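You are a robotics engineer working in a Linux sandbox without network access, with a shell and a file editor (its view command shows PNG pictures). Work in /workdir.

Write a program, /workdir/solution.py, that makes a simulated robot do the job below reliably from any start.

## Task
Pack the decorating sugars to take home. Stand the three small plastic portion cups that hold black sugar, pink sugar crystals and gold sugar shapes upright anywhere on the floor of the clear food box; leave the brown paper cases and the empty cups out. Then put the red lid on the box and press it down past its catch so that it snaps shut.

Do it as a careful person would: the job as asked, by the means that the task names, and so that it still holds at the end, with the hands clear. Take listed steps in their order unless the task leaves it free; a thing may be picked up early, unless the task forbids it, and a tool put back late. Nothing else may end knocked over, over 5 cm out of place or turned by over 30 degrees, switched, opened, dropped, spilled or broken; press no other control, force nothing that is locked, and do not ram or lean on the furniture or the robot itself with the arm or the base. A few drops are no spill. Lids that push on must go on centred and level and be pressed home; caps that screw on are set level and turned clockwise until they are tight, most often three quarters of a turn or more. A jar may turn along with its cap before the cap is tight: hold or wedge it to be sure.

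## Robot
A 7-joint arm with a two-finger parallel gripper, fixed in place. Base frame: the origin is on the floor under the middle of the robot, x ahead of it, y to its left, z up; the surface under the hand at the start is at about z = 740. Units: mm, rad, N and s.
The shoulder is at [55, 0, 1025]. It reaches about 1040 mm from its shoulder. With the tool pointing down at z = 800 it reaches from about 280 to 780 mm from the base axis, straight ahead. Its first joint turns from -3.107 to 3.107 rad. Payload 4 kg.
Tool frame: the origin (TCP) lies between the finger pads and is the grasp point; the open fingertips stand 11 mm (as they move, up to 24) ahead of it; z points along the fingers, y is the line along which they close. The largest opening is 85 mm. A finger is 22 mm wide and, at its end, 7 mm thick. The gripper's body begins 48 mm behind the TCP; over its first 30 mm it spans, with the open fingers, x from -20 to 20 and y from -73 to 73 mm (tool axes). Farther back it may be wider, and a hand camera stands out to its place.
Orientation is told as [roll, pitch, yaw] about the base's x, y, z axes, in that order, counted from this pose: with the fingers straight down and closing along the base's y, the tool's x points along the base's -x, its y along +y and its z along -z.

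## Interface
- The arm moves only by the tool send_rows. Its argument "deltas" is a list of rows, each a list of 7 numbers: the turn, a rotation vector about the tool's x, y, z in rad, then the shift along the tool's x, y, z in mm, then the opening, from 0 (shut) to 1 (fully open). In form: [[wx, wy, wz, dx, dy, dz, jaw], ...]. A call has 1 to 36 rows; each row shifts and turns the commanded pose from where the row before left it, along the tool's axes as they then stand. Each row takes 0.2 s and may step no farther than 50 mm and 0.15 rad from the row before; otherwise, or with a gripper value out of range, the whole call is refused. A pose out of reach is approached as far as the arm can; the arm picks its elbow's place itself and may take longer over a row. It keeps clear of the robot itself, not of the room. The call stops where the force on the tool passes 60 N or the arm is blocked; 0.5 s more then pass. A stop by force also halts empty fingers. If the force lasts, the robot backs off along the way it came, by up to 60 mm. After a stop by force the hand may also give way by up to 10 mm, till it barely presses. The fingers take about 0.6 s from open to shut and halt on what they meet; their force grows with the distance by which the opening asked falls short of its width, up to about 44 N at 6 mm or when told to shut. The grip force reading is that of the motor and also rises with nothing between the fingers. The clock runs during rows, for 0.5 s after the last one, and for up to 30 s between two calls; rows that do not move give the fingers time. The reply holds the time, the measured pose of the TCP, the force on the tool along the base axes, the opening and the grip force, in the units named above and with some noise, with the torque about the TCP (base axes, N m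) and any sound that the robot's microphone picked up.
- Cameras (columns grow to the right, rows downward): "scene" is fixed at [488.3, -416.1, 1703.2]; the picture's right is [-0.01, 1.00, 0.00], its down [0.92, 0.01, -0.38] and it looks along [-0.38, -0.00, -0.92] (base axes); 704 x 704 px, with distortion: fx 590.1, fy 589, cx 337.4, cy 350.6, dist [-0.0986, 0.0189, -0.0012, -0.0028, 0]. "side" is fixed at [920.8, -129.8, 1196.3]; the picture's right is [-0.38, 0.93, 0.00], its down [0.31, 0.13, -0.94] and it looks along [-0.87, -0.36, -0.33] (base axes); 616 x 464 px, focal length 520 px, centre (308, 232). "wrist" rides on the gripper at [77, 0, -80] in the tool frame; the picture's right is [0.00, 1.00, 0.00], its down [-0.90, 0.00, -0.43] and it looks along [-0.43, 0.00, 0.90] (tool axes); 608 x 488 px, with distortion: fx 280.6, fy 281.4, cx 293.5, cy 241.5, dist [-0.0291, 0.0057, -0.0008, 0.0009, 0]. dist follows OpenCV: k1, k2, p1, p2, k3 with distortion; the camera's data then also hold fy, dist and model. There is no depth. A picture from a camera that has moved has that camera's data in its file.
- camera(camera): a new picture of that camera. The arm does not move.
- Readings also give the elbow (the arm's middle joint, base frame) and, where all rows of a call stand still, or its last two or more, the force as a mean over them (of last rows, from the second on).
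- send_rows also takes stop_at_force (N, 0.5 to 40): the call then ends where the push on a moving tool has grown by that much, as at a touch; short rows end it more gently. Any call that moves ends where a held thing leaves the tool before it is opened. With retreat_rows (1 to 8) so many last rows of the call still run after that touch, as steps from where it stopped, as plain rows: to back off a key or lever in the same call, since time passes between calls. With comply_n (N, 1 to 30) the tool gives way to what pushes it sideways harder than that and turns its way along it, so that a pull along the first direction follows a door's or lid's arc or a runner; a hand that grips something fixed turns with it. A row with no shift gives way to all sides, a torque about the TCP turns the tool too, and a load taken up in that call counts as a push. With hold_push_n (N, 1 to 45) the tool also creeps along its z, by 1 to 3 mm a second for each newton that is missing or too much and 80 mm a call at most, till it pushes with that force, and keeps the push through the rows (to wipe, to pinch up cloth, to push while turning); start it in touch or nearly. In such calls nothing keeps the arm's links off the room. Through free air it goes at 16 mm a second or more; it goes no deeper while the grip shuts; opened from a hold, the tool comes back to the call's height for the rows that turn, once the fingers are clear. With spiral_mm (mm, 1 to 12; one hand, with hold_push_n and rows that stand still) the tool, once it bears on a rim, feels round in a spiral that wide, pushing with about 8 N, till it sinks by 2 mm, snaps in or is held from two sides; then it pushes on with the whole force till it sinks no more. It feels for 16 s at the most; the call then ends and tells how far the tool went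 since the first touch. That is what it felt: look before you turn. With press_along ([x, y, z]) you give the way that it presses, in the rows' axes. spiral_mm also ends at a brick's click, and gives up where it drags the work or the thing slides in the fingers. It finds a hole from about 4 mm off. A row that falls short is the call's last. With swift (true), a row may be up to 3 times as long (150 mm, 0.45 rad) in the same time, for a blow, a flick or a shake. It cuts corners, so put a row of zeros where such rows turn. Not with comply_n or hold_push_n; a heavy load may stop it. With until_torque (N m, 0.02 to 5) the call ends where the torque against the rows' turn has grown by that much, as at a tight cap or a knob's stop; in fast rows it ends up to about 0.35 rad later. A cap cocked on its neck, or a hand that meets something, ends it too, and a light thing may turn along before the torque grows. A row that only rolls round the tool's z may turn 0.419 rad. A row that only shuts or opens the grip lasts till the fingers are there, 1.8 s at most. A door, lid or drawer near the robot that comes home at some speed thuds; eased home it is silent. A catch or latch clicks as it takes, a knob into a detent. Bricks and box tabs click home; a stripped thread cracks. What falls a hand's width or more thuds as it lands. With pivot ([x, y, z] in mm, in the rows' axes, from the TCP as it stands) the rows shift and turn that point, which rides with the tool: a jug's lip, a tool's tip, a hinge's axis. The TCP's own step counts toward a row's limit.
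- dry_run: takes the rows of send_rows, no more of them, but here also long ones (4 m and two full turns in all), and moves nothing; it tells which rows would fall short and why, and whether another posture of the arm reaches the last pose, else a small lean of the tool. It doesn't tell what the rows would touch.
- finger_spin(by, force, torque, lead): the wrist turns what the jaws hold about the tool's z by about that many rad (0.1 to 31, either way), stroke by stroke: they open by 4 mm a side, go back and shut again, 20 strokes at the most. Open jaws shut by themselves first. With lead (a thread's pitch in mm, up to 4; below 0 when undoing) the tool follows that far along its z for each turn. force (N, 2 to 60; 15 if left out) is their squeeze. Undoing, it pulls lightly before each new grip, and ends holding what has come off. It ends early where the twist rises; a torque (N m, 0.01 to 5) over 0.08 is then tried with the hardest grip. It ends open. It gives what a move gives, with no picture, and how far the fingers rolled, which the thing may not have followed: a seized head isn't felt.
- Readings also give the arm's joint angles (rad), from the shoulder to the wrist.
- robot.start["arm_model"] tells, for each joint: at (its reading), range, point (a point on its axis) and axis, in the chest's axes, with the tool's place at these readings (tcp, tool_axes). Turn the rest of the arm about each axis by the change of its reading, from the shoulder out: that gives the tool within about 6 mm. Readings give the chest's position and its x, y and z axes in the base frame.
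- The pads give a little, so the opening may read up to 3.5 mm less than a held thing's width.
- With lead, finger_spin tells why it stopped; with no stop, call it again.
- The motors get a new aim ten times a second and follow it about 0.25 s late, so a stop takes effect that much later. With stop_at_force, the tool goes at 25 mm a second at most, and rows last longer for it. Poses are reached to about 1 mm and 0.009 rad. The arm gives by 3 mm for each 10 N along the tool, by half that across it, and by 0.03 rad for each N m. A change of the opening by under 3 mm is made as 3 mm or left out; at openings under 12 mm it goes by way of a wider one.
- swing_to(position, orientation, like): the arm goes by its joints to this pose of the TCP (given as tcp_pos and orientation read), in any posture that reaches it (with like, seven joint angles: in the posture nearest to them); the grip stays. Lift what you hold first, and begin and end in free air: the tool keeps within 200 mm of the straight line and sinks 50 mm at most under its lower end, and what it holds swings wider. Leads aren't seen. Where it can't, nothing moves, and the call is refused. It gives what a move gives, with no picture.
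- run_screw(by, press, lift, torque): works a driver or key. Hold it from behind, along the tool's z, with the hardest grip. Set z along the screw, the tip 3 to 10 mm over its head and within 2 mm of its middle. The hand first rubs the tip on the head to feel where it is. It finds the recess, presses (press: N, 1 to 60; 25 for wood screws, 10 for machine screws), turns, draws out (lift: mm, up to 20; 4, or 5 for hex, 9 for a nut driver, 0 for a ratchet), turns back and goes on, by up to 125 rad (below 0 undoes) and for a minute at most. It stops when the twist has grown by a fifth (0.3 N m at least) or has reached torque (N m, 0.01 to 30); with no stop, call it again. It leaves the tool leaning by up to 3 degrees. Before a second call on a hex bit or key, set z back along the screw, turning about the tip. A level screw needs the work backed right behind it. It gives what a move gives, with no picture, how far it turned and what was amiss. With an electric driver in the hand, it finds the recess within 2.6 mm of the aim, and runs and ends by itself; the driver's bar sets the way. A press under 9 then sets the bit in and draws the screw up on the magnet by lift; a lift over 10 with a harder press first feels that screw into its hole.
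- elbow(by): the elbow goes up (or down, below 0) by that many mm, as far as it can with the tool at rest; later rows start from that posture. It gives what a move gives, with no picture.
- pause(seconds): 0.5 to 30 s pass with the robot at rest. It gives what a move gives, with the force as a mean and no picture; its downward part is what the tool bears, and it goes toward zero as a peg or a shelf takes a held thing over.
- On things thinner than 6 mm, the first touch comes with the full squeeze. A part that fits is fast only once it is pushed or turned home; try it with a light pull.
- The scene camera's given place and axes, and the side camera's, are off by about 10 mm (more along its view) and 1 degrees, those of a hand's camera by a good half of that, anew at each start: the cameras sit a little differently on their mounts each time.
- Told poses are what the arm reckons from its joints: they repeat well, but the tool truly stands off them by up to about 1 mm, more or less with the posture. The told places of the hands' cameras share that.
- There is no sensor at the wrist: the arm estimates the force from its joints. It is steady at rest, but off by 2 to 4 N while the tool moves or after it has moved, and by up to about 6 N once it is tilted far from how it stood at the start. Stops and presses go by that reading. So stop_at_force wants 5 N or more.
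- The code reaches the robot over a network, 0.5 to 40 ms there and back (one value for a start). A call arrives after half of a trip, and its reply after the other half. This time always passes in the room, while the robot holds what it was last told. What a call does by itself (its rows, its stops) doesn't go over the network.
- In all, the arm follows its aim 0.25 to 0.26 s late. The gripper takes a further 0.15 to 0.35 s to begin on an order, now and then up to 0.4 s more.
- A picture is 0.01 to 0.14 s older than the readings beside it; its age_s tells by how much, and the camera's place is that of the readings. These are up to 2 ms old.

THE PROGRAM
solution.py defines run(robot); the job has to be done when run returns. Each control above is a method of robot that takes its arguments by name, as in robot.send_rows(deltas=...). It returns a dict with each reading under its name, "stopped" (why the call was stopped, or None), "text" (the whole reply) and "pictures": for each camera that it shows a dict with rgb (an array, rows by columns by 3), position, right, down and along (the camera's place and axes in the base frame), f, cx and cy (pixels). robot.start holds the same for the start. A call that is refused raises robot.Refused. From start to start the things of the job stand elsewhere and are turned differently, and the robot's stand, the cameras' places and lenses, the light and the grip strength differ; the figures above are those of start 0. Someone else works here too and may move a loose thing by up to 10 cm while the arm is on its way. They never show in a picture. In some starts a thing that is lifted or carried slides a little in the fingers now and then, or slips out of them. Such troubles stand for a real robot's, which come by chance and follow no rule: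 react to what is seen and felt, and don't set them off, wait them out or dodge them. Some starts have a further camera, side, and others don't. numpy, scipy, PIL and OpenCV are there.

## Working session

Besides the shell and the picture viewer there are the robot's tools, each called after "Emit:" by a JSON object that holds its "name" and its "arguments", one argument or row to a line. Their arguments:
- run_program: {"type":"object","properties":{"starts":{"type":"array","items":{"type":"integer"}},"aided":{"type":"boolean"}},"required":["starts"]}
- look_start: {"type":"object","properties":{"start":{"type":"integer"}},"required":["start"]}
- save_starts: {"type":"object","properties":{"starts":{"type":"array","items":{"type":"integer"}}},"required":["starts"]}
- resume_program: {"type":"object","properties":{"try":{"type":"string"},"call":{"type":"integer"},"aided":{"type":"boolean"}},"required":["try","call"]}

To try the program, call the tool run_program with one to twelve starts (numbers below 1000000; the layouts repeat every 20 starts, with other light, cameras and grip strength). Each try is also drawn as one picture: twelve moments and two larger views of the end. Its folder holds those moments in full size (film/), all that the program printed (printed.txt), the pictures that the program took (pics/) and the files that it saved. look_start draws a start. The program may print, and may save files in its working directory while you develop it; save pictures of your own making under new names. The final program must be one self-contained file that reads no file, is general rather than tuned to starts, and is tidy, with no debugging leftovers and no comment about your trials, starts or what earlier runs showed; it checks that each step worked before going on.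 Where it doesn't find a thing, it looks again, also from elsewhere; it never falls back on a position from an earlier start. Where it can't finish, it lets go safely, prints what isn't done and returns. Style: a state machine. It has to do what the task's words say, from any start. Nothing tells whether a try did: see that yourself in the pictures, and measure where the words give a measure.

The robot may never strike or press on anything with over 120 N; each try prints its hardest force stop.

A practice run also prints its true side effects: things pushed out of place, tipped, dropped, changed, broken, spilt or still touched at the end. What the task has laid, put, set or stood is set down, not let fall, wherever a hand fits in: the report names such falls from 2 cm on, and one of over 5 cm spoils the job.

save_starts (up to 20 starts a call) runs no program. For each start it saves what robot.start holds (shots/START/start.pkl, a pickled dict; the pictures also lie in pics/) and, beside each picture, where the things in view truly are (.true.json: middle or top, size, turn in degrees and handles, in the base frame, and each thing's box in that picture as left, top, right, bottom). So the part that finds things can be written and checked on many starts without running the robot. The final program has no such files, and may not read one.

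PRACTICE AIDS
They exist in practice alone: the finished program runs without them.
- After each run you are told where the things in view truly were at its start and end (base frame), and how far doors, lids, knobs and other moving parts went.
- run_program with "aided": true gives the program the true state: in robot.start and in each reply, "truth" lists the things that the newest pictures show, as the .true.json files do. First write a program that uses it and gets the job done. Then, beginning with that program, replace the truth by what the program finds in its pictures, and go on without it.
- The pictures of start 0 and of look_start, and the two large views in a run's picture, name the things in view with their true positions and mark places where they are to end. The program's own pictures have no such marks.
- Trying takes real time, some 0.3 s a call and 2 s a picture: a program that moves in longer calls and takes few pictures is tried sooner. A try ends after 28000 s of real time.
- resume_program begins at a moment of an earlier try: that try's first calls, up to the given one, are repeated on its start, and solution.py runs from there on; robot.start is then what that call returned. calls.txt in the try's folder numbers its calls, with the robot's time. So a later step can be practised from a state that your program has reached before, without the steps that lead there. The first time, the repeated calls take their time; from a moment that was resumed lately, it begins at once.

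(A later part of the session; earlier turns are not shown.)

Emit:
{"name": "run_program", "arguments": {
  "starts": [2000,2001,2002,2003,2004,2005,2006,2007,2008,2009]
}}

```text
start 2000: the program ran to its end; ended at 204 s after 167 calls; force stops 0; side effects: none; picture: runs/045_start2000/film.png
truly, at the start (base frame, mm): portion cup of black sugar middle [148.0, -702.0, 755.0], turned -158.0 degrees; box top [1.0, -515.0, 744.0], turned 123.0 degrees; portion cup of pink sugar crystals middle [387.0, -709.0, 755.0], turned 45.0 degrees; portion cup of gold sugar shapes middle [425.0, -684.0, 755.0], turned 45.0 degrees; take-home box middle [1.0, -515.0, 774.0], turned 123.0 degrees
truly, at the end (base frame, mm): portion cup of black sugar middle [16.0, -489.0, 759.0], turned 137.0 degrees; portion cup of pink sugar crystals middle [-28.0, -518.0, 759.0], turned 14.0 degrees; portion cup of gold sugar shapes middle [19.0, -545.0, 759.0], turned 50.0 degrees; take-home box middle [-2.0, -512.0, 774.0], turned 123.0 degrees; lid middle [-2.0, -512.0, 806.0], turned -57.0 degrees; table sponge middle [51.0, -779.0, 756.0]; baking case of rainbow sprinkles middle [301.0, -651.0, 755.0], turned 45.0 degrees; frog pattern card middle [216.0, -782.0, 740.0], its own corners [[188.0, -907.0, 740.0], [341.0, -755.0, 740.0], [243.0, -656.0, 740.0], [90.0, -808.0, 740.0]], 100% lying open; baking case of sugar pearls middle [385.0, -622.0, 755.0], turned 45.0 degrees
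   0.0 s  calibrate
  17.4 s  find_box
  26.6 s  find_cups
  33.6 s  pick_cup
  51.0 s  carry_cup
  55.1 s  stand_cup
  65.7 s  find_box
  68.2 s  find_cups
  75.7 s  pick_cup
  94.1 s  carry_cup
 100.0 s  stand_cup
 110.1 s  find_box
 112.7 s  find_cups
 116.6 s  pick_cup
 132.2 s  carry_cup
 137.7 s  stand_cup
 148.3 s  find_box
 150.4 s  pinch_lid
 166.5 s  carry_lid
 172.1 s  seat_lid
 183.6 s  press_lid
 202.7 s  check_lid
Done: the three cups are in the box and its lid has snapped shut.

start 2001: the program ran to its end; ended at 205 s after 164 calls; force stops 0; side effects: none; picture: runs/045_start2001/film.png
truly, at the start (base frame, mm): portion cup of black sugar middle [647.0, -67.0, 755.0], turned 90.0 degrees; box top [327.0, -37.0, 744.0], turned -49.0 degrees; portion cup of pink sugar crystals middle [675.0, -27.0, 755.0], turned 90.0 degrees; portion cup of gold sugar shapes middle [674.0, 182.0, 755.0], turned -172.0 degrees; take-home box middle [327.0, -37.0, 774.0], turned -49.0 degrees; table sponge middle [487.0, -315.0, 756.0]; frog pattern card middle [605.0, -200.0, 740.0], its own corners [[675.0, -308.0, 740.0], [676.0, -92.0, 740.0], [536.0, -92.0, 740.0], [535.0, -308.0, 740.0]], 100% lying open; baking case of rainbow sprinkles middle [574.0, -47.0, 755.0], turned 90.0 degrees; baking case of mixed sprinkles middle [762.0, -251.0, 755.0], turned 90.0 degrees
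truly, at the end (base frame, mm): portion cup of black sugar middle [313.0, -57.0, 759.0], turned 103.0 degrees; portion cup of pink sugar crystals middle [344.0, -17.0, 759.0], turned 69.0 degrees; portion cup of gold sugar shapes middle [361.0, -71.0, 759.0], turned 123.0 degrees; take-home box middle [331.0, -41.0, 774.0], turned -49.0 degrees; lid middle [331.0, -41.0, 806.0], turned 131.0 degrees; baking case of rainbow sprinkles middle [574.0, -47.0, 755.0], turned 90.0 degrees; table sponge middle [487.0, -315.0, 756.0]; frog pattern card middle [605.0, -200.0, 740.0], its own corners [[675.0, -308.0, 740.0], [676.0, -92.0, 740.0], [536.0, -92.0, 740.0], [535.0, -308.0, 740.0]], 100% lying open; baking case of sugar pearls middle [612.0, 33.0, 755.0], turned 90.0 degrees; wiping cloth middle [542.0, 188.0, 741.0], its own corners [[626.0, 98.0, 742.0], [631.0, 267.0, 742.0], [463.0, 274.0, 741.0], [458.0, 105.0, 741.0]], 100% lying open
   0.0 s  calibrate
  18.9 s  find_box
  36.8 s  find_cups
  43.7 s  pick_cup
  56.5 s  carry_cup
  60.9 s  stand_cup
  71.5 s  find_box
  73.6 s  find_cups
  76.4 s  pick_cup
  95.0 s  carry_cup
  99.3 s  stand_cup
 109.5 s  find_box
 111.7 s  find_cups
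 118.8 s  pick_cup
 135.1 s  carry_cup
 140.4 s  stand_cup
 150.8 s  find_box
 153.1 s  pinch_lid
 169.4 s  carry_lid
 172.4 s  seat_lid
 183.6 s  press_lid
 203.0 s  check_lid
Done: the three cups are in the box and its lid has snapped shut.

start 2002: the program ran to its end; ended at 205 s after 171 calls; force stops 0; side effects: none; picture: runs/045_start2002/film.png
truly, at the start (base frame, mm): portion cup of black sugar middle [529.0, -2.0, 755.0], turned -26.0 degrees; box top [353.0, 78.0, 744.0], turned -117.0 degrees; portion cup of pink sugar crystals middle [725.0, 123.0, 755.0], turned 90.0 degrees; portion cup of gold sugar shapes middle [579.0, 191.0, 755.0], turned 66.0 degrees; take-home box middle [353.0, 78.0, 774.0], turned -117.0 degrees; lid middle [380.0, 340.0, 758.0], turned 90.0 degrees
truly, at the end (base frame, mm): portion cup of black sugar middle [329.0, 77.0, 759.0], turned -38.0 degrees; portion cup of pink sugar crystals middle [373.0, 53.0, 759.0], turned 52.0 degrees; portion cup of gold sugar shapes middle [372.0, 108.0, 759.0], turned 109.0 degrees; take-home box middle [353.0, 74.0, 774.0], turned -117.0 degrees; lid middle [353.0, 74.0, 806.0], turned 62.0 degrees; baking case of rainbow sprinkles middle [624.0, 103.0, 755.0], turned 90.0 degrees; table sponge middle [537.0, -165.0, 756.0]; baking case of sugar pearls middle [662.0, 183.0, 755.0], turned 90.0 degrees; wiping cloth middle [592.0, 338.0, 741.0], its own corners [[676.0, 248.0, 742.0], [681.0, 417.0, 742.0], [513.0, 424.0, 741.0], [508.0, 255.0, 741.0]], 100% lying open; frog pattern card middle [655.0, -50.0, 740.0], its own corners [[725.0, -158.0, 740.0], [726.0, 58.0, 740.0], [586.0, 58.0, 740.0], [585.0, -158.0, 740.0]], 100% lying open
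   0.0 s  calibrate
  16.5 s  find_box
  31.3 s  find_cups
  37.9 s  pick_cup
  54.9 s  carry_cup
  58.2 s  stand_cup
  68.8 s  find_box
  70.8 s  find_cups
  78.0 s  pick_cup
  95.1 s  carry_cup
  99.4 s  stand_cup
 110.0 s  find_box
 112.3 s  find_cups
 118.8 s  pick_cup
 135.3 s  carry_cup
 138.6 s  stand_cup
 149.3 s  find_box
 152.0 s  pinch_lid
 169.3 s  carry_lid
 172.3 s  seat_lid
 183.4 s  press_lid
 202.7 s  check_lid
Done: the three cups are in the box and its lid has snapped shut.

start 2003: the program ran to its end; ended at 208 s after 161 calls; force stops 0; side effects: none; picture: runs/045_start2003/film.png
truly, at the start (base frame, mm): portion cup of black sugar middle [647.0, -67.0, 755.0], turned 90.0 degrees; box top [320.0, -162.0, 744.0], turned 26.0 degrees; portion cup of pink sugar crystals middle [675.0, -28.0, 755.0], turned 90.0 degrees; portion cup of gold sugar shapes middle [675.0, 141.0, 755.0], turned 4.0 degrees; take-home box middle [320.0, -162.0, 774.0], turned 26.0 degrees; lid middle [330.0, 190.0, 758.0], turned 90.0 degrees; wiping cloth middle [542.0, 187.0, 741.0], its own corners [[626.0, 98.0, 742.0], [631.0, 267.0, 742.0], [463.0, 274.0, 741.0], [458.0, 105.0, 741.0]], 100% lying open; baking case of sugar pearls middle [612.0, 33.0, 755.0], turned 90.0 degrees; baking case of rainbow sprinkles middle [574.0, -47.0, 755.0], turned 90.0 degrees
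truly, at the end (base frame, mm): portion cup of black sugar middle [318.0, -193.0, 759.0], turned 14.0 degrees; box top [316.0, -165.0, 744.0], turned 26.0 degrees; portion cup of pink sugar crystals middle [296.0, -148.0, 759.0], turned -6.0 degrees; portion cup of gold sugar shapes middle [350.0, -149.0, 759.0], turned 18.0 degrees; take-home box middle [316.0, -165.0, 774.0], turned 26.0 degrees; lid middle [316.0, -165.0, 806.0], turned 26.0 degrees; table sponge middle [487.0, -315.0, 756.0]; baking case of rainbow sprinkles middle [574.0, -47.0, 755.0], turned 90.0 degrees; frog pattern card middle [605.0, -200.0, 740.0], its own corners [[675.0, -308.0, 740.0], [676.0, -92.0, 740.0], [536.0, -92.0, 740.0], [535.0, -308.0, 740.0]], 100% lying open; baking case of sugar pearls middle [612.0, 33.0, 755.0], turned 90.0 degrees
   0.0 s  calibrate
  17.1 s  find_box
  35.9 s  find_cups
  44.2 s  pick_cup
  56.5 s  carry_cup
  62.0 s  stand_cup
  72.8 s  find_box
  74.6 s  find_cups
  77.8 s  pick_cup
  94.7 s  carry_cup
  99.4 s  stand_cup
 110.0 s  find_box
 112.2 s  find_cups
 120.0 s  pick_cup
 135.7 s  carry_cup
 141.6 s  stand_cup
 152.1 s  find_box
 154.8 s  pinch_lid
 172.3 s  carry_lid
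 176.3 s  seat_lid
 187.7 s  press_lid
 206.7 s  check_lid
Done: the three cups are in the box and its lid has snapped shut.

start 2004: the program ran to its end; ended at 212 s after 165 calls; force stops 0; side effects: none; picture: runs/045_start2004/film.png
truly, at the start (base frame, mm): portion cup of black sugar middle [417.0, 697.0, 755.0], turned 180.0 degrees; box top [442.0, 321.0, 744.0], turned -112.0 degrees; portion cup of pink sugar crystals middle [378.0, 725.0, 755.0], turned 180.0 degrees; portion cup of gold sugar shapes middle [230.0, 719.0, 755.0], turned 73.0 degrees; take-home box middle [442.0, 321.0, 774.0], turned -112.0 degrees; lid middle [160.0, 380.0, 758.0], turned 180.0 degrees; teaspoon middle [-185.0, 380.0, 747.0], turned -90.0 degrees; wiping cloth middle [163.0, 592.0, 741.0], its own corners [[252.0, 676.0, 742.0], [84.0, 681.0, 742.0], [76.0, 513.0, 741.0], [245.0, 508.0, 741.0]], 100% lying open; teaspoon middle [-221.0, 362.0, 747.0], turned -92.0 degrees; pan of teal food paint middle [0.0, 734.0, 747.0], turned 168.0 degrees; teaspoon middle [-257.0, 384.0, 747.0], turned -94.0 degrees; pan of yellow food paint middle [-147.0, 728.0, 747.0], turned -155.0 degrees; pan of pink food paint middle [-82.0, 760.0, 747.0], turned -172.0 degrees; side plate middle [-290.0, 580.0, 750.0], turned 180.0 degrees
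truly, at the end (base frame, mm): portion cup of black sugar middle [461.0, 297.0, 759.0], turned 95.0 degrees; box top [439.0, 317.0, 744.0], turned -112.0 degrees; portion cup of pink sugar crystals middle [411.0, 318.0, 759.0], turned -128.0 degrees; portion cup of gold sugar shapes middle [454.0, 352.0, 759.0], turned 65.0 degrees; take-home box middle [439.0, 317.0, 774.0], turned -112.0 degrees; lid middle [439.0, 317.0, 806.0], turned 68.0 degrees; baking case of rainbow sprinkles middle [397.0, 623.0, 755.0], turned 180.0 degrees; baking case of sugar pearls middle [318.0, 662.0, 755.0], turned 180.0 degrees; table sponge middle [665.0, 537.0, 756.0]; wiping cloth middle [163.0, 592.0, 741.0], its own corners [[252.0, 676.0, 742.0], [84.0, 681.0, 742.0], [76.0, 513.0, 741.0], [245.0, 508.0, 741.0]], 100% lying open; frog pattern card middle [550.0, 655.0, 740.0], its own corners [[659.0, 725.0, 740.0], [443.0, 725.0, 740.0], [442.0, 585.0, 740.0], [658.0, 585.0, 740.0]], 100% lying open
   0.0 s  calibrate
  19.3 s  find_box
  28.3 s  find_cups
  36.0 s  pick_cup
  53.4 s  carry_cup
  58.8 s  stand_cup
  69.5 s  find_box
  73.6 s  find_cups
  77.1 s  pick_cup
  95.3 s  carry_cup
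 100.4 s  stand_cup
 111.0 s  find_box
 113.8 s  find_cups
 122.2 s  pick_cup
 138.7 s  carry_cup
 144.2 s  stand_cup
 155.0 s  find_box
 156.9 s  pinch_lid
 172.8 s  carry_lid
 178.9 s  seat_lid
 190.2 s  press_lid
 209.9 s  check_lid
Done: the three cups are in the box and its lid has snapped shut.

start 2005: the program ran to its end; ended at 202 s after 158 calls; force stops 0; side effects: none; picture: runs/045_start2005/film.png
truly, at the start (base frame, mm): portion cup of black sugar middle [797.0, 33.0, 755.0], turned 90.0 degrees; box top [414.0, -93.0, 744.0], turned -17.0 degrees; portion cup of pink sugar crystals middle [825.0, 73.0, 755.0], turned 90.0 degrees; portion cup of gold sugar shapes middle [853.0, 142.0, 755.0], turned -169.0 degrees; take-home box middle [414.0, -93.0, 774.0], turned -17.0 degrees; kitchen cleaner spray trigger middle [385.0, -667.0, 965.0], turned to -0.0 degrees (shut 0.0, open 20.0); kitchen cleaner spray middle [385.0, -630.0, 875.0], turned 90.0 degrees; brush water beaker middle [480.0, -590.0, 790.0], turned 90.0 degrees; table sponge middle [637.0, -215.0, 756.0]
truly, at the end (base frame, mm): portion cup of black sugar middle [392.0, -112.0, 759.0], turned -30.0 degrees; box top [408.0, -91.0, 744.0], turned -17.0 degrees; portion cup of pink sugar crystals middle [407.0, -63.0, 759.0], turned 108.0 degrees; portion cup of gold sugar shapes middle [444.0, -102.0, 759.0], turned 164.0 degrees; take-home box middle [408.0, -91.0, 774.0], turned -17.0 degrees; lid middle [408.0, -91.0, 806.0], turned 164.0 degrees; table sponge middle [637.0, -215.0, 756.0]; frog pattern card middle [755.0, -100.0, 740.0], its own corners [[825.0, -208.0, 740.0], [826.0, 8.0, 740.0], [686.0, 8.0, 740.0], [685.0, -208.0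, 740.0]], 100% lying open; baking case of rainbow sprinkles middle [724.0, 53.0, 755.0], turned 90.0 degrees
truly, parts that move: kitchen cleaner spray trigger turns from 0 (shut) to 20 (open) degrees: -0 at the start, -0 to -0 on the way, -0 at the end
   0.0 s  calibrate
  18.2 s  find_box
  27.6 s  find_cups
  35.1 s  pick_cup
  47.6 s  carry_cup
  52.9 s  stand_cup
  63.1 s  find_box
  66.7 s  find_cups
  70.1 s  pick_cup
  86.7 s  carry_cup
  93.0 s  stand_cup
 103.4 s  find_box
 106.9 s  find_cups
 110.9 s  pick_cup
 128.1 s  carry_cup
 133.9 s  stand_cup
 144.3 s  find_box
 146.0 s  pinch_lid
 162.5 s  carry_lid
 168.5 s  seat_lid
 179.5 s  press_lid
 200.7 s  check_lid
Done: the three cups are in the box and its lid has snapped shut.

start 2006: the program ran to its end; ended at 223 s after 170 calls; force stops 0; side effects: none; picture: runs/045_start2006/film.png
truly, at the start (base frame, mm): portion cup of black sugar middle [647.0, -67.0, 755.0], turned 90.0 degrees; box top [317.0, -137.0, 744.0], turned 81.0 degrees; portion cup of pink sugar crystals middle [675.0, -27.0, 755.0], turned 90.0 degrees; portion cup of gold sugar shapes middle [684.0, 17.0, 755.0], turned 90.0 degrees; take-home box middle [317.0, -137.0, 774.0], turned 81.0 degrees; lid middle [330.0, 190.0, 758.0], turned 90.0 degrees; wiping cloth middle [542.0, 188.0, 741.0], its own corners [[626.0, 98.0, 742.0], [631.0, 267.0, 742.0], [463.0, 274.0, 741.0], [458.0, 105.0, 741.0]], 100% lying open; baking case of sugar pearls middle [612.0, 33.0, 755.0], turned 90.0 degrees; baking case of rainbow sprinkles middle [574.0, -47.0, 755.0], turned 90.0 degrees
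truly, at the end (base frame, mm): portion cup of black sugar middle [310.0, -183.0, 759.0], turned -18.0 degrees; box top [316.0, -144.0, 744.0], turned 81.0 degrees; portion cup of pink sugar crystals middle [342.0, -139.0, 759.0], turned -11.0 degrees; portion cup of gold sugar shapes middle [295.0, -132.0, 759.0], turned 64.0 degrees; take-home box middle [316.0, -144.0, 774.0], turned 81.0 degrees; lid middle [316.0, -144.0, 806.0], turned 81.0 degrees; table sponge middle [487.0, -315.0, 756.0]; baking case of rainbow sprinkles middle [574.0, -47.0, 755.0], turned 90.0 degrees; frog pattern card middle [605.0, -200.0, 740.0], its own corners [[675.0, -308.0, 740.0], [676.0, -92.0, 740.0], [536.0, -92.0, 740.0], [535.0, -308.0, 740.0]], 100% lying open; baking case of sugar pearls middle [612.0, 33.0, 755.0], turned 90.0 degrees
   0.0 s  calibrate
  24.2 s  find_box
  42.7 s  find_cups
  50.0 s  pick_cup
  65.9 s  carry_cup
  71.6 s  stand_cup
  82.2 s  find_box
  83.8 s  find_cups
  86.9 s  pick_cup
 107.0 s  carry_cup
 112.5 s  stand_cup
 123.1 s  find_box
 124.7 s  find_cups
 127.8 s  pick_cup
 149.3 s  carry_cup
 155.2 s  stand_cup
 166.2 s  find_box
 169.1 s  pinch_lid
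 186.5 s  carry_lid
 190.0 s  seat_lid
 201.6 s  press_lid
 220.8 s  check_lid
Done: the three cups are in the box and its lid has snapped shut.

start 2007: the program ran to its end; ended at 185 s after 148 calls; force stops 0; side effects: none; picture: runs/045_start2007/film.png
truly, at the start (base frame, mm): portion cup of black sugar middle [603.0, -155.0, 755.0], turned -104.0 degrees; box top [433.0, -93.0, 744.0], turned 174.0 degrees; portion cup of pink sugar crystals middle [775.0, -28.0, 755.0], turned 90.0 degrees; portion cup of gold sugar shapes middle [823.0, 49.0, 755.0], turned 93.0 degrees; take-home box middle [433.0, -93.0, 774.0], turned 174.0 degrees; lid middle [430.0, 190.0, 758.0], turned 90.0 degrees; wiping cloth middle [642.0, 187.0, 741.0], its own corners [[726.0, 98.0, 742.0], [731.0, 267.0, 742.0], [563.0, 274.0, 741.0], [558.0, 105.0, 741.0]], 100% lying open; baking case of rainbow sprinkles middle [674.0, -47.0, 755.0], turned 90.0 degrees; baking case of sugar pearls middle [712.0, 33.0, 755.0], turned 90.0 degrees
truly, at the end (base frame, mm): portion cup of black sugar middle [423.0, -67.0, 759.0], turned -170.0 degrees; portion cup of pink sugar crystals middle [418.0, -118.0, 759.0], turned 10.0 degrees; portion cup of gold sugar shapes middle [469.0, -97.0, 759.0], turned 83.0 degrees; take-home box middle [430.0, -93.0, 774.0], turned 173.0 degrees; lid middle [430.0, -93.0, 806.0], turned -7.0 degrees; baking case of rainbow sprinkles middle [674.0, -47.0, 755.0], turned 90.0 degrees; baking case of sugar pearls middle [712.0, 33.0, 755.0], turned 90.0 degrees; table sponge middle [587.0, -315.0, 756.0]; wiping cloth middle [642.0, 187.0, 741.0], its own corners [[726.0, 98.0, 742.0], [731.0, 267.0, 742.0],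 [563.0, 274.0, 741.0], [558.0, 105.0, 741.0]], 100% lying open; frog pattern card middle [705.0, -200.0, 740.0], its own corners [[775.0, -308.0, 740.0], [776.0, -92.0, 740.0], [636.0, -92.0, 740.0], [635.0, -308.0, 740.0]], 100% lying open
   0.0 s  calibrate
  16.8 s  find_box
  25.6 s  find_cups
  32.1 s  pick_cup
  43.9 s  carry_cup
  47.9 s  stand_cup
  58.4 s  find_box
  61.3 s  find_cups
  68.4 s  pick_cup
  80.0 s  carry_cup
  84.7 s  stand_cup
  95.0 s  find_box
  98.0 s  find_cups
 105.8 s  pick_cup
 117.2 s  carry_cup
 122.1 s  stand_cup
 132.5 s  find_box
 134.2 s  pinch_lid
 149.7 s  carry_lid
 155.1 s  seat_lid
 166.3 s  press_lid
 182.9 s  check_lid
Done: the three cups are in the box and its lid has snapped shut.

start 2008: the program ran to its end; ended at 222 s after 173 calls; force stops 0; side effects: none; picture: runs/045_start2008/film.png
truly, at the start (base frame, mm): portion cup of black sugar middle [697.0, -17.0, 755.0], turned 90.0 degrees; box top [386.0, -34.0, 744.0], turned -177.0 degrees; portion cup of pink sugar crystals middle [725.0, 23.0, 755.0], turned 90.0 degrees; portion cup of gold sugar shapes middle [734.0, 67.0, 755.0], turned 90.0 degrees; take-home box middle [386.0, -34.0, 774.0], turned -177.0 degrees; table sponge middle [537.0, -265.0, 756.0]
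truly, at the end (base frame, mm): portion cup of black sugar middle [419.0, -32.0, 759.0], turned 89.0 degrees; box top [380.0, -35.0, 744.0], turned -178.0 degrees; portion cup of pink sugar crystals middle [369.0, -11.0, 759.0], turned -60.0 degrees; portion cup of gold sugar shapes middle [371.0, -59.0, 759.0], turned -4.0 degrees; take-home box middle [380.0, -35.0, 774.0], turned -178.0 degrees; lid middle [380.0, -35.0, 806.0], turned 2.0 degrees; baking case of rainbow sprinkles middle [624.0, 3.0, 755.0], turned 90.0 degrees; baking case of sugar pearls middle [662.0, 83.0, 755.0], turned 90.0 degrees; wiping cloth middle [592.0, 238.0, 741.0], its own corners [[676.0, 148.0, 742.0], [681.0, 317.0, 742.0], [513.0, 324.0, 741.0], [508.0, 155.0, 741.0]], 100% lying open; table sponge middle [537.0, -265.0, 756.0]; frog pattern card middle [655.0, -150.0, 740.0], its own corners [[725.0, -258.0, 740.0], [726.0, -42.0, 740.0], [586.0, -42.0, 740.0], [585.0, -258.0, 740.0]], 100% lying open
   0.0 s  calibrate
  18.3 s  find_box
  36.3 s  find_cups
  43.4 s  pick_cup
  58.3 s  carry_cup
  66.0 s  stand_cup
  76.3 s  find_box
  79.2 s  find_cups
  82.2 s  pick_cup
  97.9 s  carry_cup
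 103.1 s  stand_cup
 113.3 s  find_box
 116.7 s  find_cups
 119.8 s  pick_cup
 135.5 s  carry_cup
 139.1 s  stand_cup
 149.3 s  find_box
 151.0 s  pinch_lid
          stopped: stopped in row 10: the held thing left the tool; the commanded pose is now the measured one
 166.6 s  recover
 169.4 s  pinch_lid
 183.6 s  carry_lid
 188.6 s  seat_lid
 203.8 s  press_lid
 220.6 s  check_lid
Done: the three cups are in the box and its lid has snapped shut.

start 2009: the program ran to its end; ended at 202 s after 161 calls; force stops 0; side effects: none; picture: runs/045_start2009/film.png
truly, at the start (base frame, mm): portion cup of black sugar middle [647.0, -67.0, 755.0], turned 90.0 degrees; box top [385.0, -38.0, 744.0], turned -38.0 degrees; portion cup of pink sugar crystals middle [675.0, -27.0, 755.0], turned 90.0 degrees; portion cup of gold sugar shapes middle [684.0, 17.0, 755.0], turned 90.0 degrees; take-home box middle [385.0, -38.0, 774.0], turned -38.0 degrees; table sponge middle [487.0, -315.0, 756.0]; frog pattern card middle [605.0, -200.0, 740.0], its own corners [[675.0, -308.0, 740.0], [676.0, -92.0, 740.0], [536.0, -92.0, 740.0], [535.0, -308.0, 740.0]], 100% lying open; baking case of rainbow sprinkles middle [574.0, -47.0, 755.0], turned 90.0 degrees; brush water beaker middle [330.0, -690.0, 790.0], turned 90.0 degrees
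truly, at the end (base frame, mm): portion cup of black sugar middle [410.0, -57.0, 759.0], turned 39.0 degrees; box top [379.0, -33.0, 744.0], turned -39.0 degrees; portion cup of pink sugar crystals middle [387.0, -8.0, 759.0], turned 49.0 degrees; portion cup of gold sugar shapes middle [356.0, -48.0, 759.0], turned 139.0 degrees; take-home box middle [379.0, -33.0, 774.0], turned -39.0 degrees; lid middle [379.0, -33.0, 806.0], turned 141.0 degrees; baking case of rainbow sprinkles middle [574.0, -47.0, 755.0], turned 90.0 degrees; table sponge middle [487.0, -315.0, 756.0]; baking case of sugar pearls middle [612.0, 33.0, 755.0], turned 90.0 degrees; frog pattern card middle [605.0, -200.0, 740.0], its own corners [[675.0, -308.0, 740.0], [676.0, -92.0, 740.0], [536.0, -92.0, 740.0], [535.0, -308.0, 740.0]], 100% lying open; wiping cloth middle [542.0, 188.0, 741.0], its own corners [[626.0, 98.0, 742.0], [631.0, 267.0, 742.0], [463.0, 274.0, 741.0], [458.0, 105.0, 741.0]], 100% lying open
   0.0 s  calibrate
  20.0 s  find_box
  37.5 s  find_cups
  44.3 s  pick_cup
  57.9 s  carry_cup
  61.6 s  stand_cup
  72.1 s  find_box
  74.4 s  find_cups
  77.3 s  pick_cup
  94.1 s  carry_cup
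  98.3 s  stand_cup
 108.7 s  find_box
 111.4 s  find_cups
 114.2 s  pick_cup
 135.0 s  carry_cup
 138.5 s  stand_cup
 149.0 s  find_box
 151.1 s  pinch_lid
 167.9 s  carry_lid
 172.1 s  seat_lid
 183.3 s  press_lid
 200.1 s  check_lid
Done: the three cups are in the box and its lid has snapped shut.
```

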